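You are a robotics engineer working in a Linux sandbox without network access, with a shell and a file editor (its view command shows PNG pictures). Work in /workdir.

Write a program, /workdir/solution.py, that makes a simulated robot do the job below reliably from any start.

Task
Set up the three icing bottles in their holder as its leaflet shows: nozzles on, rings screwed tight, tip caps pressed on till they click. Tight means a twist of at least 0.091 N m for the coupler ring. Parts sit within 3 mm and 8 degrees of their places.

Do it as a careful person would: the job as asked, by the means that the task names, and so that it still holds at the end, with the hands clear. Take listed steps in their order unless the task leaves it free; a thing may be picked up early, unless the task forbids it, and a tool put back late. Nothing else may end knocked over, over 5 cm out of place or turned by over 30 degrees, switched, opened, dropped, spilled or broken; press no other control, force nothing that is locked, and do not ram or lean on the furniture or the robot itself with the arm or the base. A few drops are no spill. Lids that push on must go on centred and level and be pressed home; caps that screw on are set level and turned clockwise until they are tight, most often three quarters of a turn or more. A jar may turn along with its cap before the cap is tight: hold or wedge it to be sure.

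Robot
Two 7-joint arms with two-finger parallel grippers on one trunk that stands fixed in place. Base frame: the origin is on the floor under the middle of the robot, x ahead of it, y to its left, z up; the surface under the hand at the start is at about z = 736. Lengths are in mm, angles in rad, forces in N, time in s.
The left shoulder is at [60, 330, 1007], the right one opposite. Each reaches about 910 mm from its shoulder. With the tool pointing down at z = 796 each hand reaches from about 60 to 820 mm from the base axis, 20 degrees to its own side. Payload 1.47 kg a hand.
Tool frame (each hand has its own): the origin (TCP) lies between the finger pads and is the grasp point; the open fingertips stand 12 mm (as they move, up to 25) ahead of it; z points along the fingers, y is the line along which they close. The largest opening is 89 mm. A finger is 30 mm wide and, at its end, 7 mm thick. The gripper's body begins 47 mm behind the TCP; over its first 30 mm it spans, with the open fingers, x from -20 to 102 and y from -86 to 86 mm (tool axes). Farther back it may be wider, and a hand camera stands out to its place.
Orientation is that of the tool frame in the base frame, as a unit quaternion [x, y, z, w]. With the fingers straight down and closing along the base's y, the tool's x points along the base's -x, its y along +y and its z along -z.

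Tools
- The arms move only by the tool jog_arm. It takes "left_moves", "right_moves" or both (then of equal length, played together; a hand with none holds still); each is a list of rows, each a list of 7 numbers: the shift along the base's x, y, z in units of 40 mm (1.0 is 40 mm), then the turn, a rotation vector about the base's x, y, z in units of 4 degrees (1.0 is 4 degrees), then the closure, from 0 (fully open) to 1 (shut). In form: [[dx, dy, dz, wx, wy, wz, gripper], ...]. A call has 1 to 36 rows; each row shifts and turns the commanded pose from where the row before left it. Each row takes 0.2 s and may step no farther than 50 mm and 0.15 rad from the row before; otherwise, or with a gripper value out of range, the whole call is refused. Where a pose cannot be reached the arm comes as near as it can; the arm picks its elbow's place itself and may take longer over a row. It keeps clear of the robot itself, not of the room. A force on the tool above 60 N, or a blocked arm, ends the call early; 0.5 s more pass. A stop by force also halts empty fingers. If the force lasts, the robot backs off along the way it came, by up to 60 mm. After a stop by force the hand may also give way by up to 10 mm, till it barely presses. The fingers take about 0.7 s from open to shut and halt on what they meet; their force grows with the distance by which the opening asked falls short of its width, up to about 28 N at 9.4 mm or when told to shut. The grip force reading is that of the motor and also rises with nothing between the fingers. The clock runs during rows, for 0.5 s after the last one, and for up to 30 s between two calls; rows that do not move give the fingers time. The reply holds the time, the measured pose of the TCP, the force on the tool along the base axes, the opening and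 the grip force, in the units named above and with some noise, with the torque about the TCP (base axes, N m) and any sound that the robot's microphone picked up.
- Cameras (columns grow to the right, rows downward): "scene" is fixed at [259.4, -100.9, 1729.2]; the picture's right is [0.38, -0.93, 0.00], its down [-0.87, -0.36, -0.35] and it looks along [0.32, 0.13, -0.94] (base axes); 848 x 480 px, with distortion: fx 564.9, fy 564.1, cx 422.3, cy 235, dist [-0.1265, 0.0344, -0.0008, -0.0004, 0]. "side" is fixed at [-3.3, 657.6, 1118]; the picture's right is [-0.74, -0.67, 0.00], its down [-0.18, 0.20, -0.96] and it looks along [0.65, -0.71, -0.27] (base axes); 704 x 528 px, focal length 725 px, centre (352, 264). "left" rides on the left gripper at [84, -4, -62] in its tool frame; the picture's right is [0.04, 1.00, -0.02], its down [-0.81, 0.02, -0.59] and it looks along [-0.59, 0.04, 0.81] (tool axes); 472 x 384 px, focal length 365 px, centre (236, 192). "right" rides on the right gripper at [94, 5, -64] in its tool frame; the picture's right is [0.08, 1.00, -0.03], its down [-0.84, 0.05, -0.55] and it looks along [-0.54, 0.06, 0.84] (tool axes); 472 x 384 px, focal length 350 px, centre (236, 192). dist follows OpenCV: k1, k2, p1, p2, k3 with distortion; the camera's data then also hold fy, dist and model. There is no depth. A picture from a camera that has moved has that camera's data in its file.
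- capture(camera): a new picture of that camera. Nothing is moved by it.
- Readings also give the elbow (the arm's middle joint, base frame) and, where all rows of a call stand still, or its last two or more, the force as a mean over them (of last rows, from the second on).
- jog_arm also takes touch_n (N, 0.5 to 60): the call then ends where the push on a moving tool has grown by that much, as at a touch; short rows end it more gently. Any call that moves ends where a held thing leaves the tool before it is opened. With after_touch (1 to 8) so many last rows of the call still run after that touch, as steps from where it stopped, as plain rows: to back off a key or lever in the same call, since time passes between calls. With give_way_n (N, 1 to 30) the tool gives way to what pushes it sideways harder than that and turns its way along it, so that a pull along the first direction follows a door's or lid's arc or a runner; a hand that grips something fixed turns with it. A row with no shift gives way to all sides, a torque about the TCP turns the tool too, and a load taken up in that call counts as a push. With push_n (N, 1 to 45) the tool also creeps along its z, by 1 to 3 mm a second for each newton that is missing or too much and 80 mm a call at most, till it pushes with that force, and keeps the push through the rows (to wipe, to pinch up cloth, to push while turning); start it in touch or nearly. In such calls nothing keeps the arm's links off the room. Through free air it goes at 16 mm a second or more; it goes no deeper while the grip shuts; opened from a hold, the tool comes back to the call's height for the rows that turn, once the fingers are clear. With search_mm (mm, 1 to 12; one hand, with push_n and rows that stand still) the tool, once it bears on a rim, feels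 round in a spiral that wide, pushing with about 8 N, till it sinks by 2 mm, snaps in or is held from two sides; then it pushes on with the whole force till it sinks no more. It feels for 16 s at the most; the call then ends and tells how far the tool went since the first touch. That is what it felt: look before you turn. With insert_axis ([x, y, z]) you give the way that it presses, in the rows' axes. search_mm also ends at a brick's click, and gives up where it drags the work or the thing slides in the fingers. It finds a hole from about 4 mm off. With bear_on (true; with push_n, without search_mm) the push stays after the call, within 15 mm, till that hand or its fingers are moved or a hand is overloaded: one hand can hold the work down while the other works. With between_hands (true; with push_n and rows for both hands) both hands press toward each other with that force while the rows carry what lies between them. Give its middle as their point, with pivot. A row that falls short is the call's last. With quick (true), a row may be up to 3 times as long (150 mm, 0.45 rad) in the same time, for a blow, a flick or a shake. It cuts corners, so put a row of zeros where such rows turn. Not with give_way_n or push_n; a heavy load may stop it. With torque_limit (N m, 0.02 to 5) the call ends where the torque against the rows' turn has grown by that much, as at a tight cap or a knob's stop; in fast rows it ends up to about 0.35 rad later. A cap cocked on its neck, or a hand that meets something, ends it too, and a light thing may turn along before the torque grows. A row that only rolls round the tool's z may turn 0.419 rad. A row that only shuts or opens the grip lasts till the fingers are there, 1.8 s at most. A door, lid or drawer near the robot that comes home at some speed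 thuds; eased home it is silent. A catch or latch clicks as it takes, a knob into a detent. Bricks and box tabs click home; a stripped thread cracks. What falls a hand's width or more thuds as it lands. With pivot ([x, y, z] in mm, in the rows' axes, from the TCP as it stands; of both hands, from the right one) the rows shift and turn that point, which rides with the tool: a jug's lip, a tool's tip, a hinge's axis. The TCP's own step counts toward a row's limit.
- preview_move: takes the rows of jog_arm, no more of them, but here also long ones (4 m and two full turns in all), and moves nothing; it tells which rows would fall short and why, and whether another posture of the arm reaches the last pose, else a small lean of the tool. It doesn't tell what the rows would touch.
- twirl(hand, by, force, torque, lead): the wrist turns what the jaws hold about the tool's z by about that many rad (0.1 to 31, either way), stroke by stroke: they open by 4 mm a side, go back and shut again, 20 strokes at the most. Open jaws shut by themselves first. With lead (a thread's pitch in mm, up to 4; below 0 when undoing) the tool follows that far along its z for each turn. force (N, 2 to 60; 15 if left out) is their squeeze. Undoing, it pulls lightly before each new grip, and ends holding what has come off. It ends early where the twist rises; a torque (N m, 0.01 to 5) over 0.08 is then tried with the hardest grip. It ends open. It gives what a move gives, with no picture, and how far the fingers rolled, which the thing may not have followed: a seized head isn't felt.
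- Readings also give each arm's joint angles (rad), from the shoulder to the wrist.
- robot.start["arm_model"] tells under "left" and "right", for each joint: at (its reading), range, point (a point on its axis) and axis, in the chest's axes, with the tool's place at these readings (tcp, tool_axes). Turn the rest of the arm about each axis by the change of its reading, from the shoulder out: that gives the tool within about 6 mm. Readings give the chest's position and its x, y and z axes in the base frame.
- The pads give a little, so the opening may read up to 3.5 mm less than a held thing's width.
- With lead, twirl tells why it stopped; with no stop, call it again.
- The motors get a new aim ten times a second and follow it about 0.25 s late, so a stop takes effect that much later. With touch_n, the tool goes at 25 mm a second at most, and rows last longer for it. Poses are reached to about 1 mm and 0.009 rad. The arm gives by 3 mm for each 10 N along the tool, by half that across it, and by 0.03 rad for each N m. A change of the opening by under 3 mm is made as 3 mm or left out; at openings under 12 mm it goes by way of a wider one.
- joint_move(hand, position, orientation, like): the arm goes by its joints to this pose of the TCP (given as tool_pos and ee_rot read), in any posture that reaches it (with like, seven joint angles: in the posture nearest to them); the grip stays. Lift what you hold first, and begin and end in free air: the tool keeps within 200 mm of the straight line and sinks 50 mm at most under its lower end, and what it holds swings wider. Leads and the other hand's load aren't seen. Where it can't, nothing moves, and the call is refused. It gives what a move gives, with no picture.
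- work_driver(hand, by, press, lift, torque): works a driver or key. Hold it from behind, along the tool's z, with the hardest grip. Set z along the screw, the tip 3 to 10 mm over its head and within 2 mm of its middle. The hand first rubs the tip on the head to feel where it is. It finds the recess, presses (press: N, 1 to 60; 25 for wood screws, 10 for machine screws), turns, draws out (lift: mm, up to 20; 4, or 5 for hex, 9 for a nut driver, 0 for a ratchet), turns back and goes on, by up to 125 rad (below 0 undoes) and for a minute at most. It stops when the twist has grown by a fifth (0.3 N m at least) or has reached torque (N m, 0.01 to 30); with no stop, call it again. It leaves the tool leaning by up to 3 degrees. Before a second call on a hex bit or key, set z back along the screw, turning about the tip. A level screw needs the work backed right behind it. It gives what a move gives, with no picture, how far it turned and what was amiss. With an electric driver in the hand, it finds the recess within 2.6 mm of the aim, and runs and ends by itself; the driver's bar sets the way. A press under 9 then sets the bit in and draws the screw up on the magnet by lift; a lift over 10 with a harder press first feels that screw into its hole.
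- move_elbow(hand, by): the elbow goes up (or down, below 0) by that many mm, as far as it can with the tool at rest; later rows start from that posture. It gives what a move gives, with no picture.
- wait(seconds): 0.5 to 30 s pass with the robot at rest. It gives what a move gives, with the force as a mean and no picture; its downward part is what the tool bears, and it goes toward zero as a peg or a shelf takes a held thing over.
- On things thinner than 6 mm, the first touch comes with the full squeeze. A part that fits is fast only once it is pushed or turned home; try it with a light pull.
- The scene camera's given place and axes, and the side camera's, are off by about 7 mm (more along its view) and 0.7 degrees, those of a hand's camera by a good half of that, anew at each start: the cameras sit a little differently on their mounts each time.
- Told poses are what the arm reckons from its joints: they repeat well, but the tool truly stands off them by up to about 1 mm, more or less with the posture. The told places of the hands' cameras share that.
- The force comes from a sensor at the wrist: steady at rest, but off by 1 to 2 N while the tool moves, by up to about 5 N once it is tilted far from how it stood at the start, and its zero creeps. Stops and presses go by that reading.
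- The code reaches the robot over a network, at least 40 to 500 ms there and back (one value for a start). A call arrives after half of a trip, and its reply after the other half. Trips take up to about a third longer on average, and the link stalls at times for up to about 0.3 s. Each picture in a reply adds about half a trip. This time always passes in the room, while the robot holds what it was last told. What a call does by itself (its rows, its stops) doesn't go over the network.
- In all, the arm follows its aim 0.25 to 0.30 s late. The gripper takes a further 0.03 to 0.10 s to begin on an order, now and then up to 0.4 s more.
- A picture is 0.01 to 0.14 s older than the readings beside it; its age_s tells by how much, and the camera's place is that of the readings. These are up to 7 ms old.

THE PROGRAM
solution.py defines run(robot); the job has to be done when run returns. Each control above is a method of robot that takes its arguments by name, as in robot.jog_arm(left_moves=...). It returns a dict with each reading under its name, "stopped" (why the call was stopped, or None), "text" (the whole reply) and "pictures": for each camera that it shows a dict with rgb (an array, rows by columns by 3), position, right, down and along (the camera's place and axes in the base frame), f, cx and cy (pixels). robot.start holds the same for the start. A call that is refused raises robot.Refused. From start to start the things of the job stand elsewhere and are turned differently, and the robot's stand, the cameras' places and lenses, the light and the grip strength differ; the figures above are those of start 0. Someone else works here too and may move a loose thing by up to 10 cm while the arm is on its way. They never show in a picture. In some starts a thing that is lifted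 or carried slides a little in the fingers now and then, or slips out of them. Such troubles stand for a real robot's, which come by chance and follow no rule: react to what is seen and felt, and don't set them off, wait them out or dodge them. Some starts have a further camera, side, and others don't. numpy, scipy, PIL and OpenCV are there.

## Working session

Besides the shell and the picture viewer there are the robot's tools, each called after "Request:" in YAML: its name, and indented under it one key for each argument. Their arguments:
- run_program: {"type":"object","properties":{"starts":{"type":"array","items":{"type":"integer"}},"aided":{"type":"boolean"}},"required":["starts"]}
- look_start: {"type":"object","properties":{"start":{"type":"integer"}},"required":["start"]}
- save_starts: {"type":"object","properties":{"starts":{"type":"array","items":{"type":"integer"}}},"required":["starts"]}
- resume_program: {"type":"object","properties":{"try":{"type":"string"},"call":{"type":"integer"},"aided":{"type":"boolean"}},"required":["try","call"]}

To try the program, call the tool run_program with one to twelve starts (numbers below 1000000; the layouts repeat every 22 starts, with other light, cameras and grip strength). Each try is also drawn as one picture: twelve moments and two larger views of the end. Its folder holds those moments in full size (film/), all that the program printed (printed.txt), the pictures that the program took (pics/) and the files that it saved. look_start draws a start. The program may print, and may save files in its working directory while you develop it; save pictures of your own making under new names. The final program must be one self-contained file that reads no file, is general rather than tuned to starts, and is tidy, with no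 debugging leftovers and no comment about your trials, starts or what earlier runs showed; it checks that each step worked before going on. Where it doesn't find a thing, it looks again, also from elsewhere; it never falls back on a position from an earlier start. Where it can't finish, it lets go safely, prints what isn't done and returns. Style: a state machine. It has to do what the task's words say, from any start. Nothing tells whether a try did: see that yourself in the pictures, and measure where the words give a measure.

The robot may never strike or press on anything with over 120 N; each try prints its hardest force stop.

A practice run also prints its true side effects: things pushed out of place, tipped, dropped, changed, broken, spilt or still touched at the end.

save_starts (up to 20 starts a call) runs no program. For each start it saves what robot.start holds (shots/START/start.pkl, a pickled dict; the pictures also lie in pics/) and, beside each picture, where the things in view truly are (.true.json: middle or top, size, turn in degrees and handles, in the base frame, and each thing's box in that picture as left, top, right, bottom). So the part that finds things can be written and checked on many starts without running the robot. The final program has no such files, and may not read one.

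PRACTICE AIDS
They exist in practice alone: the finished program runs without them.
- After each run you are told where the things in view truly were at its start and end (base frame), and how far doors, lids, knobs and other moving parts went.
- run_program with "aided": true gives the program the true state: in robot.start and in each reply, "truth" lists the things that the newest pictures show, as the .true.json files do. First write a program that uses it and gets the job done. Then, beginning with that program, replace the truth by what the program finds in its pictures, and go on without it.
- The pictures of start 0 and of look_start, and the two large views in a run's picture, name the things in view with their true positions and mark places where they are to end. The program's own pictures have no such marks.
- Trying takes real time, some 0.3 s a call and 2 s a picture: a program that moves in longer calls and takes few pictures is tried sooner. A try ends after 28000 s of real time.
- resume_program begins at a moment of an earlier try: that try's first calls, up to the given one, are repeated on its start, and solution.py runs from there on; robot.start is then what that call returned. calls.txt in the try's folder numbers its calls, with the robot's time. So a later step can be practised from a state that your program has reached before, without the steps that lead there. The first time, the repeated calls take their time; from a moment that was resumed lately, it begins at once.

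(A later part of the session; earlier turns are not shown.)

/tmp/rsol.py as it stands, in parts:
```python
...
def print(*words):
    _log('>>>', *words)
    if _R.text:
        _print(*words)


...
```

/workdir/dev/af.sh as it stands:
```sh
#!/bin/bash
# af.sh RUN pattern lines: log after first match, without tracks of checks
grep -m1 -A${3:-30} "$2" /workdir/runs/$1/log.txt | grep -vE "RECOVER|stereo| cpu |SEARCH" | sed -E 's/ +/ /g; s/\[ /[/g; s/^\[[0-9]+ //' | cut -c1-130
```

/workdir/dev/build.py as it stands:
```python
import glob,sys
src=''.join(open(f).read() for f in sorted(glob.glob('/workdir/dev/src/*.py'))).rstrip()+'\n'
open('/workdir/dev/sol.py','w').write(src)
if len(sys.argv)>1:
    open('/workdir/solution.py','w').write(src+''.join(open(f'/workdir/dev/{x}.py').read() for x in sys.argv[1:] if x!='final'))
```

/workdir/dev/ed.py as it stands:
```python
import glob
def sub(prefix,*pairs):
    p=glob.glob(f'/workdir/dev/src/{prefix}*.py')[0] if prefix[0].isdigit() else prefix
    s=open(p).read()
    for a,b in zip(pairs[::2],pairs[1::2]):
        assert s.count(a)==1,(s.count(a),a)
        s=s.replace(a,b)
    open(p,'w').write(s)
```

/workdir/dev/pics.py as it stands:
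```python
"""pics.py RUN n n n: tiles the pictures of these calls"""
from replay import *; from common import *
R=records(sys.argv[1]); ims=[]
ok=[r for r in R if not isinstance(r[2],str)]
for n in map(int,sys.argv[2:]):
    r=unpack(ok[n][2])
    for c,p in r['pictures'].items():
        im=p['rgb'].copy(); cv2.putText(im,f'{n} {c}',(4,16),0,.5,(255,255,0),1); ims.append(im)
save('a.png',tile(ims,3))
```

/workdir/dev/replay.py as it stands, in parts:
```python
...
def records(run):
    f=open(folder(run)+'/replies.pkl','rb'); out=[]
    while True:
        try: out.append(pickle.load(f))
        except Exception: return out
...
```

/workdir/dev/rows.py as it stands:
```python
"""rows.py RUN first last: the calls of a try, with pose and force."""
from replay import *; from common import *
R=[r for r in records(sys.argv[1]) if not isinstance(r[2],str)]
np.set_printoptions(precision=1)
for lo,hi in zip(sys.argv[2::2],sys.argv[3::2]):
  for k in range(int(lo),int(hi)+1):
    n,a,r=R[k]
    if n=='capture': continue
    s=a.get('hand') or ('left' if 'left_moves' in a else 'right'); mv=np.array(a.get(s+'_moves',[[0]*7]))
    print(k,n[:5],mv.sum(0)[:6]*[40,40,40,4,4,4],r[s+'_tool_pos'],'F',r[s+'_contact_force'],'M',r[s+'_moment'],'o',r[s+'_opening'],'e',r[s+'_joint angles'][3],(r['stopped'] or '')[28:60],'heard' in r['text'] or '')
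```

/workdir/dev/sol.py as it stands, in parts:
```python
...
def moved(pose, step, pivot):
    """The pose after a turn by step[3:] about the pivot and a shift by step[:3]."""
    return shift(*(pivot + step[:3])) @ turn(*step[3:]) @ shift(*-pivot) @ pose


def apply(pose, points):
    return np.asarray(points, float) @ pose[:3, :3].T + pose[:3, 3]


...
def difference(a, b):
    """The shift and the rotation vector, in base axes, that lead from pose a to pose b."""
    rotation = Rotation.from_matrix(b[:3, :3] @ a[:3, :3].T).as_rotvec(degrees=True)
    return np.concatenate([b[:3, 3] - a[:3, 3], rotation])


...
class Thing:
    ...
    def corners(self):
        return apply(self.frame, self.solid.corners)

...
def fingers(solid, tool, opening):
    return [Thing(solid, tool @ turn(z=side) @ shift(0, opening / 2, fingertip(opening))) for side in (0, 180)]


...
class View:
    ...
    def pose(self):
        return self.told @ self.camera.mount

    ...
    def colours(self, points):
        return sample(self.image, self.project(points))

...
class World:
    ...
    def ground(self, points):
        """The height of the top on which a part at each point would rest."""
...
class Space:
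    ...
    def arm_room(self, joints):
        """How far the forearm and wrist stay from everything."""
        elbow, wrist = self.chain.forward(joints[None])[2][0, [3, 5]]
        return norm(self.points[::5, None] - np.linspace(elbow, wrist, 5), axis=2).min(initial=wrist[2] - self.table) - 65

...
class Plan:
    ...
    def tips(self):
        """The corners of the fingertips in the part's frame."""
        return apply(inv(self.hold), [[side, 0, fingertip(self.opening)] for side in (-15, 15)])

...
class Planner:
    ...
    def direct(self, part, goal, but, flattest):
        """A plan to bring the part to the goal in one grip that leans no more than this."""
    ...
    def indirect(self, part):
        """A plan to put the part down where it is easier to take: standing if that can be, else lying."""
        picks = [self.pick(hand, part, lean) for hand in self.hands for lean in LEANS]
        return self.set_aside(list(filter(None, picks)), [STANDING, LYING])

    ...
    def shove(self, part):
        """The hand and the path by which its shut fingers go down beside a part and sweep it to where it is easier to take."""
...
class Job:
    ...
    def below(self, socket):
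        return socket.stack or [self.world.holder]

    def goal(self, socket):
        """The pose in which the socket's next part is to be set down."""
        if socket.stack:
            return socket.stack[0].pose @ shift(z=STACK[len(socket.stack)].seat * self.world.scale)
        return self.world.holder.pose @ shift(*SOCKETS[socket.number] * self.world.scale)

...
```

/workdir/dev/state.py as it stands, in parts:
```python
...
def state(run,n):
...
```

```bash
cd /workdir/dev; cat src/55_hand.py
```

```text
WIDEST = 89.0
STILL = np.zeros(6)


class Setback(Exception):
    """A step did not work."""


class NoView(Setback):
    """A place can't be looked at."""


class Hand:
    """One arm with its gripper and camera."""

    def __init__(self, robot, side):
        self.robot, self.side, self.reading = robot, side, robot.start
        chest = shift(*robot.start["chest position"])
        chest[:3, :3] = Rotation.from_matrix(np.array(robot.start["chest axes"]).T).as_matrix()
        self.chain = Chain(robot.start["arm_model"][side], chest)
        self.rest = shift(*self.chain.shoulder) @ shift(220, np.copysign(70, self.chain.shoulder[1])) @ pointing(0)
        self.camera = Camera()
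        self.closure, self.heard = 0.0, ""
        self.aim, self.mishaps = self.rest, []  # the pose last travelled to, and those after which something went wrong
        self.knocks = []                        # the poses in which it met something in what seemed free air
        picture = robot.start["pictures"].get(side) or robot.capture(camera=side)["pictures"][side]
        self.lens = inv(self.tool) @ View(self.camera, picture).told
        self.partner = self.body().at(self.rest).surface * [1, -1, 1]  # points on the other hand, at its rest

    @property
    def tool(self):
        pose = shift(*self.reading[self.side + "_tool_pos"])
        pose[:3, :3] = Rotation.from_quat(self.reading[self.side + "_ee_rot"]).as_matrix()
        return pose

    @property
    def joints(self):
        return np.array(self.reading[self.side + "_joint angles"])

    @property
    def opening(self):
        return self.reading[self.side + "_opening"]

    @property
    def push(self):
        """How hard the tool pushes down."""
        return self.reading[self.side + "_contact_force"][2]

    @property
    def twist(self):
        """How hard the tool twists clockwise."""
        return self.reading[self.side + "_moment"][2]

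    def call(self, control, **arguments):
        """Runs one of the robot's controls. Gives the reason if it was stopped."""
        try:
            self.reading = control(**arguments)
        except self.robot.Refused as refusal:
            raise Setback(f"a move was refused ({refusal})") from refusal
        self.heard += "".join(line for line in self.reading["text"].splitlines() if line.startswith("heard"))
        return self.reading["stopped"]

    def jog(self, steps, **stops):
        """Shifts and turns the tool by these steps, in mm and degrees. Gives the reason if it was stopped."""
        rows = [[*map(float, np.divide(step, [40, 40, 40, 4, 4, 4])), self.closure] for step in steps]
        for first in range(0, len(rows), 36):
            stop = self.call(self.robot.jog_arm, **{self.side + "_moves": rows[first:first + 36]}, **stops)
            if stop:
                return stop
        return None

    def steps(self, goals, length):
        """The steps that lead straight from goal to goal."""
        steps = []
        for start, goal in zip([self.tool] + goals, goals):
            change = difference(start, goal)
            count = int(max(norm(change[:3]) / length, norm(change[3:]) / 7)) + 1
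            steps += [change / count] * count
        return steps

    def move(self, goal):
        """Goes straight through free air."""
        self.arrive(goal, self.jog(self.steps([goal], 30) + [STILL]))

    def arrive(self, goal, stop):
        """Makes sure that a move through free air has ended at its goal."""
        if stop and "left the tool" not in stop:
            self.knocks.append(self.tool)
        if stop or not near(self.tool, goal, 12, 6):
            raise Setback(stop or f"the {self.side} hand fell short of its goal")

    def feel(self, goal, force, direction=-UP):
        """Lines up with the goal, and goes there in this direction until something is touched. Tells whether it was."""
        lined_up = shift(*direction * (direction @ (self.tool - goal)[:3, 3])) @ goal
        stop = self.jog(self.steps([lined_up, goal], 4) + [STILL], touch_n=force)
        if not stop and not near(self.tool, goal, 5, 4):
            raise Setback(f"the {self.side} hand fell short of its goal")
        return bool(stop)

    def bear_down(self, force, aside):
        """Pushes straight down with this force while it aims this much farther aside. Gives the reason if it was stopped."""
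        return self.jog([np.append(aside, [0, 0, 0]) * share for share in 0.3 * 0.7 ** np.arange(9)],
                        push_n=float(force), insert_axis=[0, 0, -1])

    def rise(self, by):
        return self.jog(self.steps([shift(z=by) @ self.tool], 20))

    def swing(self, joints, halvings=2):
        """Goes by the joints to this posture. If that is refused, it goes in halves, or at last leads the tool that way."""
        *way, goal = self.chain.forward(np.linspace(self.joints, joints, int(abs(joints - self.joints).max() / 0.08) + 2))[0][1:]
        try:
            stop = self.call(self.robot.joint_move, hand=self.side, position=goal[:3, 3].tolist(), like=joints.tolist(),
                             orientation=Rotation.from_matrix(goal[:3, :3]).as_quat().tolist())
        except Setback:
            if halvings:
                self.swing((self.joints + joints) / 2, halvings - 1)
                return self.swing(joints, halvings - 1)
            stop = self.jog(self.steps(way + [goal], 40))
        return self.arrive(goal, stop)

    def swing_to(self, goal):
        self.swing(self.chain.solve(goal[None])[0][0])

    def grip(self, opening):
        closure = float(np.clip(1 - opening / WIDEST, 0, 1))
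        if closure != self.closure:
            self.closure = closure
            self.jog([STILL])

    def look(self):
        return View(self.camera, self.robot.capture(camera=self.side)["pictures"][self.side], self.tool, self.opening)

    def boxes(self, opening):
        """The low and high corners of boxes around the half of the hand with y > 0. The first two are the finger."""
        y, z = opening / 2, fingertip(opening)
        camera = apply(self.lens, [0, 0, -26]) * [1, 0, 1]
        return np.array([[[-15, y, z - 38], [15, y + 7.2, z]], [[-9, y, z - 38], [9, y + 11.5, z - 12]],
                         [[-16, y - 2, z - 52], [16, y + 26, z - 38]], [[-16, y, -95], [16, y + 42, z - 52]],
                         [[-26, -55, -90], [26, 55, -48]], [[-38, -55, -160], [38, 55, -90]],
                         [[-60, -35, -125], [-30, 35, -83]], [camera - [18, 24, 18], camera + [18, 24, 18]],
                         [[30, -14, -130], [90, 14, -88]], [[-50, -50, -300], [50, 50, -160]]])

    def body(self):
        """The hand as a rough shape, where it stands."""
        corners = np.vstack([cuboid(low * [1, 0, 1] - high * [0, 1, 0], high) for low, high in self.boxes(self.opening)])
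        return Thing(Solid([corners], spacing=15), self.tool)
```

```bash
cd /workdir/dev; python3 rows.py 022_start46 462 465 492 496 523 525 551 553 636 638; python3 pics.py 022_start46 492 494 523 551 636 475; python3 - <<'E'
from replay import *
R=[r for r in records('022_start46') if not isinstance(r[2],str)]
for k in (464,495): print(R[k][2]['text'][:900]); print('--')
E
```

```text
462 jog_a [ -0.2  -0.8 -81.9   0.1  -0.3   0.1] [653.1, -141.2, 808.9] F [0.3, 0.0, 0.0] M [0.01, 0.05, 0.03] o 0.0 e 1.644  
463 jog_a [  0.3  20.4 -42.5  -0.2   0.3  -0. ] [653.4, -121.0, 766.3] F [0.2, 0.0, 0.2] M [-0.02, 0.04, 0.03] o 0.0 e 1.618  
464 jog_a [-56.    0.2   0.1  -0.2   0.3  -0. ] [640.8, -122.4, 767.1] F [0.4, -0.2, 0.3] M [0.01, 0.05, 0.04] o 0.0 e 1.681 ): the force on the tool changed 
465 jog_a [0. 0. 0. 0. 0. 0.] [641.7, -121.0, 766.4] F [0.0, -0.1, 0.5] M [-0.03, 0.01, 0.01] o 10.1 e 1.672  
493 jog_a [ -7.   36.1 -35.9  -0.3   0.1   0.4] [622.0, -126.5, 775.6] F [0.7, 0.2, 0.4] M [-0.07, 0.07, 0.09] o 30.9 e 1.58  
495 jog_a [ -4.   12.5 -13.1   0.1  -0.3   0.4] [619.3, -118.0, 767.8] F [-0.1, 0.1, 0.8] M [0.01, 0.07, 0.04] o 30.9 e 1.583 ): the force on the tool changed 
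496 jog_a [ 0.  0. 70.  0.  0.  0.] [619.1, -119.1, 837.4] F [0.3, 0.3, -0.1] M [-0.01, 0.05, 0.04] o 30.9 e 1.604  
524 jog_a [ -4.1  14.1 -10.7   0.1  -0.1   0.3] [620.7, -122.4, 766.2] F [0.2, 0.3, 1.2] M [0.03, 0.05, 0.02] o 30.9 e 1.504 ): the force on the tool changed 
525 jog_a [ 0.  0. 70.  0.  0.  0.] [620.2, -123.0, 836.5] F [0.2, -0.4, 0.1] M [0.03, 0.02, 0.0] o 30.9 e 1.546  
552 jog_a [ -2.1   8.6 -14.7  -0.1  -0.2   0.6] [619.3, -114.3, 768.8] F [0.5, 0.2, 0.1] M [-0.02, 0.06, 0.04] o 30.4 e 1.641 ): the force on the tool changed 
553 jog_a [ 0.  0. 70.  0.  0.  0.] [618.6, -115.7, 838.4] F [0.4, 0.4, 0.0] M [-0.06, 0.06, 0.04] o 30.4 e 1.649  
637 jog_a [ -2.1   7.5 -15.7   0.1  -0.1   0.4] [618.9, -109.8, 768.6] F [0.9, -0.5, 1.4] M [0.01, 0.07, 0.01] o 30.9 e 1.696 ): the force on the tool changed 
638 jog_a [ 0.  0. 70.  0.  0.  0.] [618.1, -110.2, 838.3] F [0.5, 0.0, -0.1] M [0.0, 0.07, 0.03] o 30.4 e 1.693  
time_s: 888.1
left_tool_pos: [280.3, 399.5, 1006.6]
left_ee_rot: [1.0, 0.002, -0.001, 0.001]
left_contact_force: [0.7, 0.0, -0.8]
left_moment: [-0.01, 0.12, 0.0]
left_opening: 41.2
left_grasp_force: 0.1
left_joint angles: [-0.295, -0.892, -0.009, 2.623, -0.005, 1.412, -0.295]
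left_elbow: [-127.0, 274.1, 1232.0]
right_tool_pos: [640.8, -122.4, 767.1]
right_ee_rot: [0.94, -0.002, 0.002, -0.34]
right_contact_force: [0.4, -0.2, 0.3]
right_moment: [0.01, 0.05, 0.04]
right_opening: 0.0
right_grasp_force: 22.5
right_joint angles: [0.099, 0.742, 0.07, 1.681, 0.923, 0.843, -0.529]
right_elbow: [294.8, -303.0, 1187.9]
right joints allow a turn about the tool's z of: [3.665, -3.665]
chest position: [0.1, -0.0, 1006.8]
chest axes: [[1.0, 0.0, -0.0001], [0.0, 1.0, 0.0], [0.0001, 0.0, 1.0]]
stopped in row 5 (right hand): the force on the tool changed by as much as was asked; the commanded pose now lie
--
time_s: 937.5
left_tool_pos: [280.2, 399.5, 1006.6]
left_ee_rot: [1.0, 0.002, -0.001, 0.001]
left_contact_force: [0.6, 0.0, -1.0]
left_moment: [0.0, 0.11, 0.0]
left_opening: 41.2
left_grasp_force: 0.1
left_joint angles: [-0.295, -0.892, -0.009, 2.623, -0.005, 1.412, -0.295]
left_elbow: [-127.0, 274.1, 1232.0]
right_tool_pos: [619.3, -118.0, 767.8]
right_ee_rot: [0.57, 0.726, 0.238, -0.303]
right_contact_force: [-0.1, 0.1, 0.8]
right_moment: [0.01, 0.07, 0.04]
right_opening: 30.9
right_grasp_force: 0.1
right_joint angles: [0.054, 0.806, 0.079, 1.583, 0.859, 1.072, -2.251]
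right_elbow: [306.9, -311.9, 1171.9]
right joints allow a turn about the tool's z of: [5.411, -1.745]
chest position: [0.0, -0.0, 1006.8]
chest axes: [[1.0, 0.0, 0.0], [0.0, 1.0, 0.0], [0.0, 0.0, 1.0]]
stopped in row 7 (right hand): the force on the tool changed by as much as was asked; the commanded pose now lies on the
--
```

View /workdir/view/a.png

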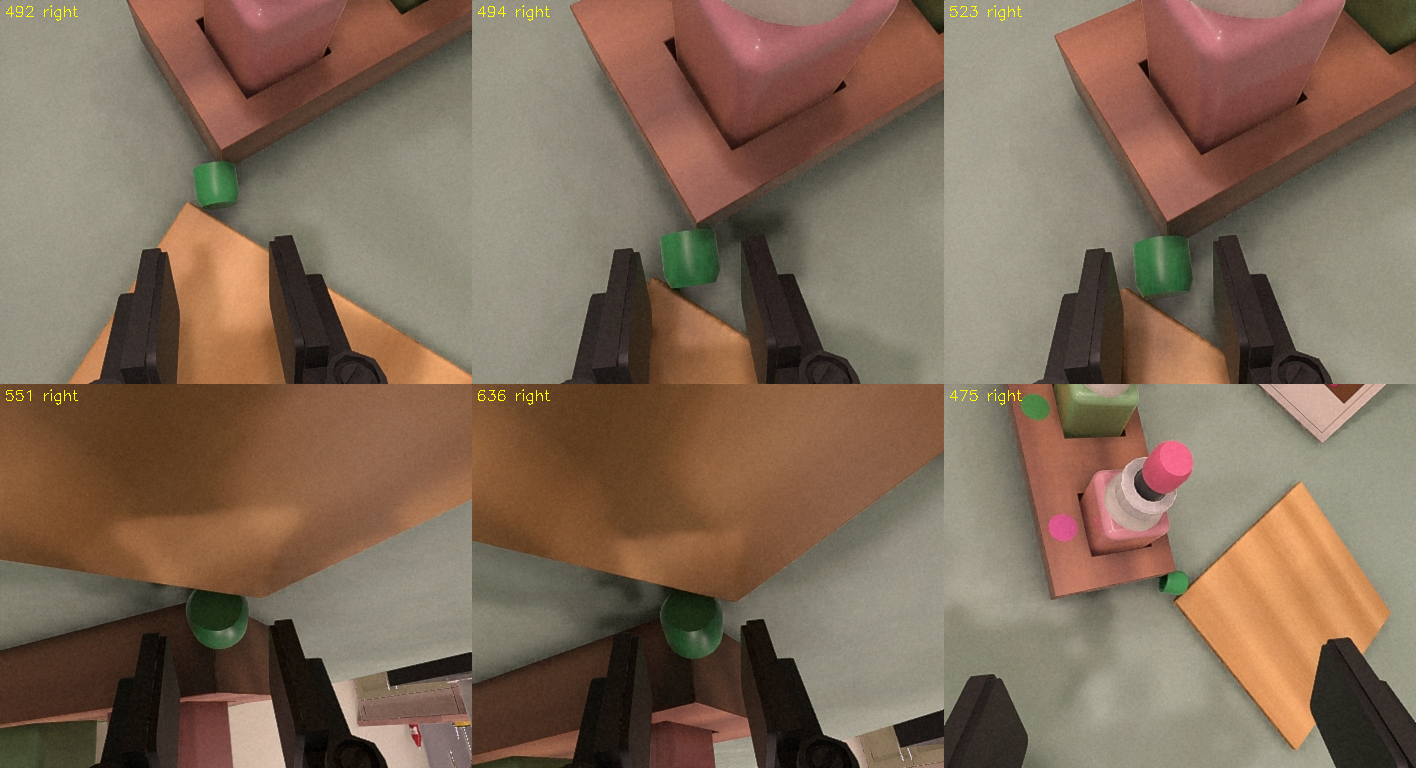

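```bash
cd /workdir/dev; cat src/45_world.py; cat state.py
```

```text
class World:
    """What is known of the table and of the things on it. A part whose place is unknown has no pose."""

    def __init__(self, holder, leaflet):
        self.holder, self.leaflet = holder, leaflet
        self.boards, self.parts = [], []
        self.chart = self.clutter = self.open_ground = None

    @property
    def table(self):
        return self.holder.foot[2]

    @property
    def scale(self):
        return self.holder.size[0]

    def located(self, but=()):
        return [part for part in self.parts if part.pose is not None and part not in but]

    def things(self, but=()):
        return [thing for thing in [self.holder, self.leaflet] + self.boards if thing not in but] + self.located(but)

    def blockers(self, but):
        return [thing.swollen(1.5) for thing in self.things(but + self.boards)]

    def hidden_shares(self, part, eyes):
        """How much of the part other things hide, as seen from each of these places."""
        points = part.corners[::5]
        others = [thing for thing in self.things([part] + self.boards) if distance(thing.middle, part.middle) < thing.solid.radius + 90]
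        return np.array([np.mean(sum(thing.hides(points, eye) for thing in others) > 0) for eye in eyes])

    def obstacles(self, but=()):
        """Points on all that a hand must keep clear of."""
        return np.vstack([thing.surface for thing in self.things(but)] + [self.clutter, apply(self.leaflet.pose, WALLS)])

    def free_places(self, shoulder, but):
        """A few places on the bare table that are far from everything, some nearer to the shoulder and some farther."""
        chart = self.chart
        places = chart.points[(chart.depth(chart.top) > 110) & self.within_walls(250)][::7]
        rooms = cKDTree(self.obstacles(but)[:, :2]).query(places[:, :2])[0]
        scores = np.where(rooms > 50, np.minimum(rooms, 110), -99) - 0.05 * abs(places[:, 1] - 0.5 * shoulder[1])
        reaches = norm((places - shoulder)[:, :2], axis=1)
        return [places[k] for reach in (430, 580) for k in peaks(places, scores - 0.3 * abs(reaches - reach), 70, 3, 0)]

    def within_walls(self, margin):
        """Which points of the chart lie at least so far from the walls."""
        across, ahead, _ = apply(inv(self.leaflet.pose), self.chart.points).T
        return (abs(across) < WALLS[:, 0].max() - margin) & (ahead < WALLS[:, 1].max() - margin)

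    def is_open(self, points):
        """Which points lie over the table, away from its edges and from unknown things."""
        return self.open_ground[self.chart.cells(points)]

    def take_in(self, chart):
        self.chart = chart
        self.boards = chart.find_boards([self.holder, self.leaflet] + chart.view.screens)
        self.note_clutter()

    def note_clutter(self):
        """Takes everything large and unknown in the overview for a mound."""
        chart = self.chart
        known = chart.grown(chart.behind(self.things() + chart.view.screens), 8)
        unknown = chart.opened(chart.top & ~chart.opened(chart.bare, 8) & ~known, 28)
        heights = np.minimum(25 + 1.5 * chart.depth(unknown), 120)
        self.clutter = (chart.points + np.outer(heights, UP))[chart.grown(unknown, 12)][::5]
        self.open_ground = (chart.depth(chart.top) > 40) & self.within_walls(60) & ~chart.grown(unknown, 24)

    def move_holder(self, holder, stacked):
        """Notes a new pose of the holder; the parts in it go along."""
        for part in stacked:
            part.pose = holder.pose @ inv(self.holder.pose) @ part.pose
        self.holder.pose = holder.pose

    def ground(self, points):
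        """The height of the top on which a part at each point would rest."""
        heights = np.full(len(points), self.table)
        for thing in self.boards + [self.holder]:
            over = (abs(apply(inv(thing.frame), points)) < thing.solid.corners.max(0))[:, :2].all(1)
            heights[over] = thing.corners[:, 2].max()
        local = apply(inv(self.holder.frame), points)[:, None, :2]
        heights[(abs(local - SOCKETS[:, :2]) < 18).all(2).any(1)] = self.table + SOCKETS[0, 2] * self.scale
        return heights

    def settled(self, part, views):
        """The part, shifted along the line of sight onto the top on which it nearly rests."""
        gaps = part.corners[:, 2].min() - np.append(self.ground(part.middle[None]), [self.table, self.table + BOARD_HEIGHT])
        gap, sight = gaps[np.argmin(abs(gaps) + [0, 3, 3])], sum(unit(part.middle - view.eye) for view in views)
        return part.at(shift(*(gap.clip(-0.8, 0.8) - gap) * sight / sight[2]) @ part.pose) if abs(gap) < 5.5 else part

    def likely_places(self, part, views, centre, radius):
        """Free places at which the pictures show something of the part's colour and size."""
        places = lattice(centre - [radius, radius, 0], centre + [radius, radius, 0], 5)
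        places[:, 2] = self.ground(places)
        taken = np.vstack([apply(self.holder.frame, DOTS)] + [other.middle for other in self.located(but=[part])])
        places = places[norm(places[:, None, :2] - taken[:, :2], axis=2).min(1) > 16]
        points = places + UP * 0.6 * part.solid.middle[2]
        scores = np.where(self.is_open(places), 1, 0.1)
        for view in views:
            share = view.share(part.kind.shades[part.colour])
            likeness = share * np.sqrt(view.roundness + 0.02) if part.kind.square else (share + 0.2) * view.roundness
            shown = view.shows(points, view.screens + self.blockers([part]), margin=8)
            scores *= (sample(likeness, view.project(points)) * shown) ** (1 / len(views))
        return places[peaks(places, scores, part.solid.radius, 6, max(0.002, 0.15 * scores.max()))]

    def examine(self, part, views, place, attitudes):
        """The part in the pose near this place that best matches the pictures, with its support."""
        reach = 0.45 * part.solid.radius + 8
        shifts = lattice([-reach, -reach, 0], [reach, reach, 0], 2 if part.kind.square else 1.4)
        around = lathe([(part.solid.radius, 0)], 12) + place
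        heights = {self.table, self.table + BOARD_HEIGHT, place[2], *self.ground(around)}
        shifts = np.vstack([shifts + UP * (height - place[2]) for height in heights])
        others = self.blockers([part])
        results = []
        for tilt, roll in attitudes:
            guesses = []
            for yaw in range(0, 360 if tilt % 180 else 90 if part.kind.square else 1, 10):
                guess = part.resting(place, turn(z=yaw) @ turn(y=tilt) @ turn(z=roll))
                scores = scan(guess, views, shifts)
                guesses += [(scores[k], guess.at(shift(*shifts[k]) @ guess.pose)) for k in peaks(shifts, scores, 3, 2, 0.2)]
            score, level = best_fit(guesses, views, freedom((3, 3, 3), (1, 1, 6)), 3, blockers=others)
            if score < 0.25:
                continue
            results.append((0, level))
            if tilt == 90:
                results.append((0, fit(level.turned(UP * 180), views, freedom((3, 3, 3), (1, 1, 6)), blockers=others)))
            if score < 0.8:
                leaning = [(0, level.turned(lean)) for lean in lathe([(14, 0)], 4)]
                results.append((0.07, best_fit(leaning, views, freedom((4, 4, 4), (12, 12, 12)), 4, (5, 4, 3, 2, 1.5), others)[1]))
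        if not results:
            return 0, None
        ranked = sorted(((evidence(thing, views, others) - odds, thing) for odds, thing in results), key=lambda pair: -pair[0])
        merit, best = ranked[0]
        rival = max((other for other, thing in ranked if angle_between(thing.axis, best.axis) > 45), default=0)
        return support(best, views, others), replace(best, doubtful=best.tilt > 5 or rival > merit - 0.12)

    def colour_misfits(self, part, views, others):
        """For each colour of the part's kind, how badly it agrees with the pictures."""
        points = apply(part.frame, part.solid.skins[0])
        tints = []
        for view in views:
            shown = points[view.shows(points, view.screens + others + [part])]
            if len(shown):
                tints.append(np.median(view.tints(0.85 * shown + 0.15 * shown.mean(0)), axis=0))
        return {colour: shade.misfit(np.mean(tints, axis=0)) if tints else np.inf for colour, shade in part.kind.shades.items()}

    def search(self, part, views, places, thorough):
        """Looks for the part at these places, and notes its pose if it is there.

        A thorough search asks for less, also tries odd attitudes, and rules out the colours of parts that are known to be elsewhere.
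        """
        elsewhere = {other.colour for other in self.located(but=[part]) if thorough and other.kind is part.kind}
        colours = set(part.kind.shades) - elsewhere
        best = least = 0.46 * part.clarity if thorough else 0.5
        for place in places:
            score, found = self.examine(part, views, place, part.kind.attitudes(thorough))
            if score > best and all(view.shows(found.corners, view.screens).mean() > 0.8 for view in views):
                others = self.located(but=[part])
                misfits = self.colour_misfits(found, views, others)
                free = all(distance(found.middle, other.middle) > 0.45 * other.kind.width + 6 for other in others)
                if free and misfits[part.colour] <= min([14] + [misfits[colour] for colour in colours]):
                    best, part.pose, part.doubtful = score, self.settled(found, views).pose, found.doubtful or score < 0.58
            if best > 0.7:
                break
        return best > least


"""state(run, n): the job's world and hands at a call, as objects of the current source (cached)."""
from replay import *; from common import *
import sol,os
def state(run,n):
    f=f'/workdir/dev/cache/state_{run}_{n}.pkl'
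    if not os.path.exists(f):
        m=replay(run,n,own=True,quiet=True); sys.modules['sol']=sol; J=m._JOB; W=J.world; ix=lambda p:W.parts.index(p)
        v=W.chart.view
        d=dict(holder=(W.holder.pose,W.holder.size),leaflet=W.leaflet.pose,boards=[(b.pose,b.size) for b in W.boards],clutter=W.clutter,og=W.open_ground,
          chart={k:x for k,x in W.chart.__dict__.items() if k!='view'},view={k:x for k,x in v.__dict__.items() if k in('tool','opening','focal','centre','told','image')},cam=(v.camera.mount,v.camera.table),
          parts=[(p.kind.name,p.colour,p.pose,p.size) for p in W.parts],sockets=[(s.number,[ix(p) for p in s.stack],int(s.stage),{k.name:c for k,c in s.colours.items()}) for s in J.sockets],
          socket=J.socket and J.socket.number,hands=[(h.reading,h.closure,h.mishaps,h.camera.mount,h.camera.table) for h in J.hands],hand=J.hands.index(J.hand),
          plan=J.plan and (J.hands.index(J.plan.hand),ix(J.plan.part),J.plan.lean,J.plan.hold,J.plan.stopover))
        pickle.dump(d,open(f,'wb'))
    d=pickle.load(open(f,'rb')); r=Robot.__new__(Robot); r.start=unpack(pickle.load(open(folder(run)+'/replies.pkl','rb'))[2]); J=sol.Job(r)
    W=J.world=sol.World(sol.Thing(sol.HOLDER,*d['holder']),sol.Thing(sol.LEAFLET,d['leaflet'])); K={k.name:k for k in sol.STACK}
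    W.boards=[sol.Thing(sol.BOARD,*b) for b in d['boards']]; W.clutter,W.open_ground=d['clutter'],d['og']
    W.chart=sol.TableMap.__new__(sol.TableMap); W.chart.__dict__.update(d['chart']); v=W.chart.view=sol.View.__new__(sol.View); v.__dict__.update(d['view']); v.camera=sol.Camera(*d['cam']); v.screens=[]
    W.parts=[sol.Part(K[k].solids[c],p,s,K[k],c) for k,c,p,s in d['parts']]
    J.sockets=[sol.Socket(k,{K[a]:b for a,b in col.items()},[W.parts[i] for i in st],sol.Stage(sg)) for k,st,sg,col in d['sockets']]
    J.socket=None if d['socket'] is None else J.sockets[d['socket']]
    for h,(h.reading,h.closure,h.mishaps,h.camera.mount,h.camera.table) in zip(J.hands,d['hands']): pass
    J.hand=J.hands[d['hand']]; J.planner=sol.Planner(J.hands,W)
    if d['plan']: h,p,*rest=d['plan']; J.plan=sol.Plan(0,J.hands[h],W.parts[p],*rest)
    return J
def viewer(J,run):
    R=[r for r in records(run) if not isinstance(r[2],str)]
    def view(n):
        c=R[n][1]['camera']
        if c=='scene': return sol.View(J.world.chart.view.camera,unpack(R[n][2])['pictures'][c])
        h=J.hands[c=='right']; k=n
        while 'time_s' not in R[k][2] or c+'_tool_pos' not in R[k][2]: k-=1
        h.reading=R[k][2]; v=sol.View(h.camera,unpack(R[n][2])['pictures'][c],h.tool,h.opening); v.truth=R[n][2].get('truth'); return v
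    view.shots=[(n,r[1]['camera']) for n,r in enumerate(R) if r[0]=='capture']
    return view
```

```bash
cd /workdir/dev; cat src/25_kinds.py; cat src/20_solids.py
```

```text
# ---------------------------------------------------------------------------------------------
# The parts of the set. Lengths are those of a set of the usual size.
# ---------------------------------------------------------------------------------------------

@dataclass
class Shade:
    """A colour's usual tint against the table's, and how much it varies."""
    mean: tuple
    spread: tuple

    def misfit(self, tints):
        return (((tints - self.mean) / self.spread) ** 2).sum(-1)


TABLE_SHADE = Shade((-0.05, 0.01, 0.0), (0.35, 0.035, 0.04))
WOOD_SHADE = Shade((-0.15, 0.36, -0.27), (0.4, 0.085, 0.12))


@dataclass(eq=False)
class Kind:
    name: str
    solids: dict     # by colour
    shades: dict     # by colour
    tilts: tuple     # the tilts at which it can rest on a flat top
    width: float     # where it is gripped
    band: tuple      # the heights between which it may be gripped
    lowest: float    # how far down the fingers may reach when it is set in its place
    seat: float      # the height of its foot over the bottle's, when it is just set down
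    home: float      # the same, when it is fast
    depth: float     # how far it goes over or into what lies below
    slack: float     # how far short of its seat it may seem to stop
    square: bool = False
    flange: float = 0.0  # half the length over which a flange at its foot is wider than the grip

    def attitudes(self, odd):
        """The tilts and rolls in which it may rest. In the odd ones it leans on something or stands on its tip."""
        tilts = self.tilts + (25, 45, 65, 120, 150, 180) * odd
        return [(tilt, 0) for tilt in tilts] + list(itertools.product((35, 80), (30, 60))) * (odd and self.square)


BOTTLE_KIND = Kind(
    "bottle", dict.fromkeys(("pink", "blue", "green"), BOTTLE),
    {"pink": Shade((-0.1, 0.45, 0.14), (0.3, 0.1, 0.1)), "blue": Shade((-0.05, 0.0, 0.16), (0.3, 0.07, 0.06)),
     "green": Shade((-0.15, -0.04, -0.22), (0.3, 0.07, 0.07))},
    tilts=(0, 90), width=42.6, band=(38, 62), lowest=32, seat=0, home=0, depth=27, slack=10, square=True)
NOZZLE_KIND = Kind(
    "nozzle", NOZZLES,
    {"gold": Shade((-0.7, 0.45, -0.8), (0.3, 0.16, 0.25)), "black": Shade((-1.2, 0.16, -0.05), (0.25, 0.14, 0.1)),
     "silver": Shade((-0.4, 0.18, -0.12), (0.2, 0.12, 0.12))},
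    tilts=(0, 102), width=17.6, band=(5, 12), lowest=-4, seat=95, home=95, depth=9, slack=4.5, flange=7)
RING_KIND = Kind(
    "ring", {"white": RING}, {"white": Shade((0.05, 0.15, 0.03), (0.3, 0.055, 0.06))},
    tilts=(0, 90, 180), width=31.0, band=(3, 13), lowest=-4, seat=89.6, home=84, depth=38, slack=9.5)
CAP_KIND = Kind(
    "cap", dict.fromkeys(("pink", "blue", "green"), CAP),
    {"pink": Shade((-0.42, 0.8, 0.35), (0.35, 0.16, 0.17)), "blue": Shade((-0.55, -0.22, 0.46), (0.35, 0.13, 0.11)),
     "green": Shade((-0.67, -0.47, -0.5), (0.35, 0.16, 0.15))},
    tilts=(0, 90, 116, 180), width=20.4, band=(3, 13), lowest=-9, seat=115, home=113.6, depth=13, slack=4.5)


@dataclass(eq=False)
class Part(Thing):
    kind: Kind = None
    colour: str = ""
    doubtful: bool = False  # whether it needs a closer look to tell how it lies
    searches: int = 14      # how often it will still be looked for

    def __str__(self):
        return f"{self.colour} {self.kind.name}"

    @property
    def tilt(self):
        return angle_between(self.axis, UP)

    @property
    def clarity(self):
        """How well its outline shows. Polished silver mirrors what it lies on."""
        return 0.8 if self.colour == "silver" else 1.0

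    def resting(self, place, attitude):
        """The part in this attitude, with its middle over the place and its lowest point at the place's height."""
        turned = self.at(attitude)
        return self.at(shift(*(place - np.append(turned.middle[:2], turned.corners[:, 2].min()))) @ attitude)


# ---------------------------------------------------------------------------------------------
# Shapes
# ---------------------------------------------------------------------------------------------

class Solid:
    """A union of convex pieces, with the lines that a camera can see of it.

    Marks and hollows are closed lines on its faces, counterclockwise as seen from outside.
    A hollow is darker than its rim. A dark solid shows only its outline.
    """

    def __init__(self, pieces, marks=(), hollows=(), spacing=1.0, dark=False):
        hulls = [ConvexHull(piece) for piece in pieces]
        self.pieces, self.corners = pieces, np.vstack(pieces)
        self.middle = (self.corners.min(0) + self.corners.max(0)) / 2
        self.radius = norm(self.corners - self.middle, axis=1).max()
        self.planes = [np.unique(hull.equations.round(5), axis=0) for hull in hulls]
        self.skins = [self.skin(piece, planes, 2.5 * spacing) for piece, planes in zip(pieces, self.planes)]
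        groups = [self.hull_lines(hull) for hull in hulls] + [self.loop_lines(loop) for loop in marks]
        plain = sum(map(len, groups))
        lines = np.vstack(groups + [self.loop_lines(loop) for loop in hollows])
        ends = np.cumsum(norm(lines[:, 1] - lines[:, 0], axis=1))
        stations = np.arange(spacing / 2, ends[-1], spacing)
        index = np.searchsorted(ends, stations)
        self.tangents = unit(lines[index, 1] - lines[index, 0])
        self.points = lines[index, 1] - self.tangents * (ends[index] - stations)[:, None]
        self.sides = lines[index, 2:]
        bend = angle_between(self.sides[:, 0], self.sides[:, 1])
        self.sharp = (bend > (180 if dark else 50)) | (bend < 0.1)
        self.darkening = np.where((index >= plain)[:, None], np.cross(self.sides[:, 0], self.tangents),
                                  -self.sides.sum(1) * dark)

    @staticmethod
    def hull_lines(hull):
        """For each edge: its two ends and the normals of its two faces."""
        face, side = np.nonzero(hull.neighbors > np.arange(len(hull.neighbors))[:, None])
        ends = [hull.points[hull.simplices[face, (side + k) % 3]] for k in (1, 2)]
        normals = [hull.equations[f, :3] for f in (face, hull.neighbors[face, side])]
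        return np.stack(ends + normals, axis=1)[angle_between(*normals) > 0.5]

    @staticmethod
    def loop_lines(loop):
        normal = np.broadcast_to(unit(np.cross(loop[1] - loop[0], loop[2] - loop[1])), loop.shape)
        return np.stack([loop, np.roll(loop, -1, axis=0), normal, normal], axis=1)

    @staticmethod
    def skin(corners, planes, spacing):
        """Points spread over the surface of a convex piece."""
        points = lattice(corners.min(0), corners.max(0), spacing)
        heights = points @ planes[:, :3].T + planes[:, 3]
        height = heights.max(1)
        points -= planes[heights.argmax(1), :3] * height[:, None]
        return points[(height < 0.3 * spacing) & (height > -0.6 * spacing)]

    def hides(self, points, eye):
        hidden = np.zeros(len(points), bool)
        for planes in self.planes:
            rate = (eye - points) @ planes[:, :3].T + 1e-9
            crossing = -(points @ planes[:, :3].T + planes[:, 3] + 0.15) / rate
            hidden |= np.where(rate < 0, crossing, 0).max(1, initial=0) < np.where(rate > 0, crossing, 1).min(1, initial=1)
        return hidden

    def outline(self, eye):
        """The numbers of the line points that show as edges."""
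        facing = np.einsum("nsk,nk->ns", self.sides, eye - self.points) > 0
        index = np.flatnonzero((facing[:, 0] != facing[:, 1]) | (self.sharp & facing.any(1)))
        return index[~self.hides(self.points[index], eye)] if len(self.planes) > 1 else index


@dataclass(eq=False)
class Thing:
    solid: Solid
    pose: np.ndarray
    size: np.ndarray = field(default_factory=lambda: np.ones(3))

    @property
    def frame(self):
        return self.pose * np.append(self.size, 1)

    @property
    def foot(self):
        return self.pose[:3, 3]

    @property
    def axis(self):
        return self.pose[:3, 2]

    @property
    def middle(self):
        return apply(self.frame, self.solid.middle)

    @property
    def corners(self):
        return apply(self.frame, self.solid.corners)

    @property
    def surface(self):
        return apply(self.frame, np.vstack(self.solid.skins + [self.solid.corners]))

    def at(self, pose):
        return replace(self, pose=pose)

    def turned(self, rotation):
        return self.at(moved(self.pose, np.append([0, 0, 0], rotation), self.middle))

    def swollen(self, by):
        """The thing, larger by about this much on every side."""
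        larger = replace(self, size=self.size + 2 * by / np.ptp(self.solid.corners, axis=0))
        return larger.at(shift(*(self.middle - larger.middle)) @ self.pose)

    def hides(self, points, eye):
        local = inv(self.frame)
        points, eye = apply(local, points), apply(local, eye)
        hidden = norm(np.cross(self.solid.middle - eye, unit(points - eye)), axis=1) < self.solid.radius
        if hidden.any():
            hidden[hidden] = self.solid.hides(points[hidden], eye)
        return hidden


def joined(things):
    """The things as one, in the first one's frame."""
    if len(things) == 1:
        return things[0]
    pieces = [apply(inv(things[0].frame) @ thing.frame, piece) for thing in things for piece in thing.solid.pieces]
    return Thing(Solid(pieces, spacing=1.4), things[0].pose, things[0].size)


SOCKETS = np.array([[k * 83.7, 7.33, 8.2] for k in (-1, 0, 1)])
DOTS = np.array([[k * 83.7, -29.4, 34.8] for k in (-1, 0, 1)])
HOLDER = Solid([cuboid([-127.5, -43.75, 0], [127.5, 43.75, 34.8])],
               marks=[lathe([(9.17, 0)]) + dot for dot in DOTS],
               hollows=[rectangle(22.4, 22.4) + [x, y, 34.8] for x, y, _ in SOCKETS], spacing=2.5)
BOARD_HEIGHT = 8.0
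BOARD = Solid([cuboid([-100, -100, 0], [100, 100, BOARD_HEIGHT])], spacing=2.5)
SHEET = turn(x=63)
PAPER = Solid([apply(SHEET, cuboid([-210, 0, -0.5], [210, 297, 0]))], spacing=6)
LEAFLET = Solid([np.vstack([PAPER.corners, [[-210, 193, 0], [210, 193, 0]]])], spacing=6)
WALLS = np.vstack([lattice([-770, 210, 0], [770, 210, 500], 40)]  # where walls may stand, in the leaflet's frame
                  + [lattice([side, -1000, 0], [side, 210, 500], 40) for side in (-770, 770)])

BOTTLE = Solid([rounded_cuboid(21.3, 71.4, 5.9), lathe([(18.6, 70.5), (17.4, 75.8), (11.9, 81.9)]),
                lathe([(10.95, 81.5), (10.95, 94.7)]), lathe([(6.8, 94.4), (5.5, 104)])], spacing=1.6)
NOZZLE_TIPS = {"gold": [(4.9, 27), (3.0, 32.7)], "silver": [(4.4, 26), (1.25, 32.7)], "black": [(4.0, 27), (1.5, 32.7)]}
NOZZLES = {colour: Solid([lathe([(8.8, 0.8), (8.8, 8), (8.1, 14), (6.7, 20)] + tip), lathe([(11.07, 0), (11.07, 1.1)])],
                         hollows=[lathe([(7.7, 0)])[::-1]]) for colour, tip in NOZZLE_TIPS.items()}
RING = Solid([lathe([(15.45, 0), (15.45, 14.06), (14.7, 15.3)])],
             hollows=[lathe([(9.34, 15.3)]), lathe([(12.3, 0)])[::-1]])
CAP = Solid([lathe([(10.23, 0), (10.23, 13.5), (8.36, 18.1)])], hollows=[lathe([(7.4, 0)])[::-1]])

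FINGER = Solid([cuboid([-15, 0, -24], [15, 7.16, 0])], dark=True)
FINGER_SHADE = Solid([np.vstack([cuboid([-16, 0.3, -60], [16, 8.5, 1]), cuboid([-17, 0.3, -60], [17, 26, -38])])], spacing=9)


def fingertip(opening):
    """How far the fingertips stand ahead of the TCP."""
    return np.sqrt(55 ** 2 - (opening / 2 - 9.1) ** 2) - 30.6


def fingers(solid, tool, opening):
    return [Thing(solid, tool @ turn(z=side) @ shift(0, opening / 2, fingertip(opening))) for side in (0, 180)]
```

```bash
cd /workdir/dev; cat ../runs/022_start41/printed.txt | tail; ./af.sh 022_start41 '>>> ' 60
```

```text
put_on: stopped (left hand): the held thing left the tool; the commanded pose is now the measured one
put_on: the pink bottle can't reach its place in this grip
put_on: the pink bottle can't reach its place in this grip
Done: the three bottles stand in the holder with their nozzles, tight rings and clicked caps.
#62] >>> put_on: stopped (left hand): the held thing left the tool; the commanded pose is now the measured one
#71] found pink bottle 0.81 err [0.6 -1.7 0.2] tilt 90/90 doubtful
#71] STUDY
#80] found pink bottle 0.77 err [0.7 -1.3 0.4] tilt 90/90 doubtful
#80] TAKE green bottle left lean 0 cost 1 socket 0 
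#84] track green bottle 0.93 by [0.1 -0.1 0. 0. -0. -0.4] err [0.6 -2. -0.3] tilt 0/0
#86] track green bottle 0.88 by [0.4 0.5 -0.1 0. -0. -0.1] err [1. -1.5 -0.4] tilt 0/0
#90] PUT_ON
#94] load 0.73 by [-0.1 0.3 -0. -0.2 -0.3 -0.1] err [0.5 -1.7 0.3] tilt 0/0 open 39.1
#94] track base 0.93 by [-0.9 -1.2 0. 0. 0. -0. ] err [-0.9 -2.8 -0.4] tilt 0/0
#96] load 0.82 by [0.3 -0.3 0. -0.1 0.2 -0.2] err [0.2 -0.9 -0.5] tilt 0/1 open 39.1
#96] track base 0.93 by [-0. 0.5 -0. 0. 0. -0.1] err [-1. -2.2 -0.4] tilt 0/0
#97] touch 4 left [-0.5 -0.2 -12.7] F [0.7 -0.5 -0.5]
#100] CHECK
#101] track green bottle 0.86 by [0.5 -1. 0. -0.1 -0.7 -0.2] err [-0.7 -2. -1.4] tilt 1/0
#101] TAKE blue bottle left lean 0 cost 5 socket 2 
#104] track blue bottle 0.90 by [-0.1 -0.3 0. 0. 0. -0.7] err [0.1 -1.8 -0.2] tilt 0/0
#106] track blue bottle 0.86 by [0.3 0.4 -0.1 0. -0. 0.1] err [0.4 -1.5 -0.2] tilt 0/0
#110] PUT_ON
#114] load 0.73 by [0.5 0.4 -0. -0.2 0.4 -0.1] err [0.7 -0.9 0.1] tilt 0/0 open 39.1
#114] track base 0.92 by [0. -0.5 0. 0. 0. 0.1] err [-0.9 -2.8 -0.4] tilt 0/0
#116] load 0.80 by [-0.2 -0.2 0. -0. -0. -0.1] err [0.6 -1.4 0.3] tilt 0/0 open 39.1
#116] track base 0.87 by [0. 0.4 -0. 0. 0. -0. ] err [-0.9 -2.4 -0.4] tilt 0/0
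#117] touch 4 left [-0.5 -0.1 -13.2] F [0.6 0.4 0.4]
#120] CHECK
#121] track blue bottle 0.93 by [0.2 -0.5 0. -0. -0.5 -0. ] err [-0.4 -2.5 -0.4] tilt 0/0
#121] TAKE pink bottle left lean -35 cost 72 socket 1 
#126] track pink bottle 0.84 by [-0.7 0.4 -0.1 -0. -0. 0.1] err [0. -1. 0.3] tilt 90/90
#128] track pink bottle 0.85 by [0.4 0.2 -0.1 0. 0. -0.1] err [0.4 -0.7 0.2] tilt 90/90
#132] PUT_ON
#132] >>> put_on: the pink bottle can't reach its place in this grip
#133] PUT_ON
#133] >>> put_on: the pink bottle can't reach its place in this grip
#134] PUT_ASIDE
#135] load 0.88 by [0.4 0.5 0.2 -0.3 -0.4 0.3] err [-0.1 -0.9 0.3] tilt 90/90 open 39.4
#141] touch 4 left [-0.4 -0.2 -51.2] F [1. 0.5 -0.2]
#151] found pink bottle 0.83 err [-0.8 -1.5 -0.1] tilt 0/0 
#151] TAKE pink bottle left lean 0 cost 13 socket 1 
#155] track pink bottle 0.94 by [-0.3 -0.2 0. -0. -0. -0.1] err [-1. -1.7 -0.1] tilt 0/0
#157] track pink bottle 0.90 by [0.3 -0. -0.1 -0. 0. 0. ] err [-0.7 -1.7 -0.2] tilt 0/0
#161] PUT_ON
#165] load 0.79 by [1.2 0.2 -0. -0.1 0.7 -0. ] err [0.1 -1.9 -0. ] tilt 1/0 open 39.1
#165] track base 0.92 by [-0.2 -0.6 0. 0. 0. -0. ] err [-1. -3. -0.4] tilt 0/0
#167] load 0.83 by [-0.1 -0.3 0. 0.1 -0.3 -0.2] err [0.6 -0.8 -0.7] tilt 0/0 open 39.1
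#167] track base 0.91 by [0.1 0.9 -0. 0. 0. 0.1] err [-0.9 -2.1 -0.4] tilt 0/0
#168] touch 4 left [-1.2 0.1 -12.8] F [0.6 -0.2 -0.3]
#171] CHECK
#172] track pink bottle 0.89 by [0.4 -0.6 0. 0.3 -0.4 -0.3] err [-0.3 -2.3 -0.4] tilt 0/0
#172] TAKE gold nozzle right lean 24 cost 15 socket 0 
#178] track gold nozzle 0.93 by [0.2 0.7 0. 0. 0. 0. ] err [-0.9 0.6 -0.6] tilt 0/0
#180] track gold nozzle 0.77 by [0.7 -0.2 -0.1 -0. -0. -0. ] err [-0.3 0.4 -0.6] tilt 0/0
#184] PUT_ON
#188] load 0.75 by [-0.1 -0.3 -0. 0. -0.4 0. ] err [-0.3 -0.1 -0.6] tilt 0/0 open 16.0
#188] track green bottle 0.98 by [-0.1 1. 0. 0. 0. -0.2] err [-0.6 -0.1 -0.4] tilt 0/0
```

```bash
cd /workdir/dev; cat > t37.py <<'E'
from state import *
import time
np.set_printoptions(precision=1,suppress=True)
for n in (430,458,486):
    J=state('022_start46',n); W=J.world
    part=[p for p in W.parts if str(p)=='green cap'][0]
    if part.pose is None: print(n,'no pose'); continue
    s=[s for s in J.sockets if s.colours[sol.CAP_KIND]=='green'][0]
    t=time.time(); plan=J.planner.direct(part,J.goal(s),J.below(s),55) or J.planner.indirect(part)
    print(n,part.middle,'plan',plan and (plan.lean,round(plan.cost)),round(time.time()-t,1))
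    if plan:
        tool=part.pose@sol.inv(plan.hold); tips=np.vstack([f.corners for f in sol.fingers(sol.FINGER,tool,plan.opening)])
        print('  over ground',(tips[:,2]-W.ground(tips)).min())
    t=time.time(); h,path=J.planner.shove(part)
    print('  shove',h.side,path[-1][:3,3]-path[1][:3,3],[round(float((lambda tips:(tips[:,2]-W.ground(tips)).min())(np.vstack([f.corners for f in sol.fingers(sol.FINGER,sol.moved(path[1],sol.difference(path[1],path[-1])*k/8,path[1][:3,3]),0)]))),1) for k in range(9)],round(time.time()-t,1))
E
python3 build.py; timeout 570 python3 t37.py
```

```text
end of record
430 [688.  -52.9 742.1] plan None 1.2
  shove right [-48.5 -28.    0. ] [4.5, 4.5, 4.5, 4.5, 4.5, -21.9, -21.9, -21.9, -21.9] 37.9
end of record
458 [ 619.8 -105.6  741.9] plan None 2.0
  shove right [-56.   0.   0.] [12.5, 12.5, 12.5, 12.5, 12.5, 12.5, 12.5, 12.5, 12.5] 14.3
end of record
486 [ 615.  -104.7  742.2] plan None 2.1
  shove right [-54.1  14.5   0. ] [4.8, 4.8, 4.8, 4.8, 4.8, 4.8, 4.8, 4.8, 4.8] 21.8
```

```bash
cd /workdir/dev; sed -i 's/for n in (430,458,486)/for n in (488,)/' t37.py; timeout 280 python3 t37.py; python3 - <<'E'
import ed
ed.sub('60','''        self.hand, self.chain, self.table = hand, hand.chain, world.table
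''','''        self.hand, self.chain, self.table, self.ground = hand, hand.chain, world.table, world.ground
''','''    def crowding(self, tools, joints):''','''    def digs_in(self, tools):
        """Whether a corner of a finger would be in a board or in the holder."""
        tips = np.vstack([apply(tool, self.corners[self.nimble - 2]) for tool in tools])
        return (tips[:, 2].clip(self.table) < self.ground(tips)).any()

    def crowding(self, tools, joints):''','''        if finger_room < -1 or hand_room < 6 or too_close or mishaps > 2 or self.arm_room(joints) < 10:
''','''        if finger_room < -1 or hand_room < 6 or too_close or mishaps > 2 or self.digs_in(tools) or self.arm_room(joints) < 10:
''')
E
python3 build.py; timeout 280 python3 t37.py
```

```text
end of record
488 [ 615.  -104.7  742.2] plan None 1.9
  shove right [-54.1  14.5   0. ] [4.8, 4.8, 4.8, 4.8, 4.8, 4.8, 4.8, 4.8, 4.8] 18.9
488 [ 615.  -104.7  742.2] plan None 1.8
  shove right [-54.1  14.5   0. ] [4.8, 4.8, 4.8, 4.8, 4.8, 4.8, 4.8, 4.8, 4.8] 19.6
```

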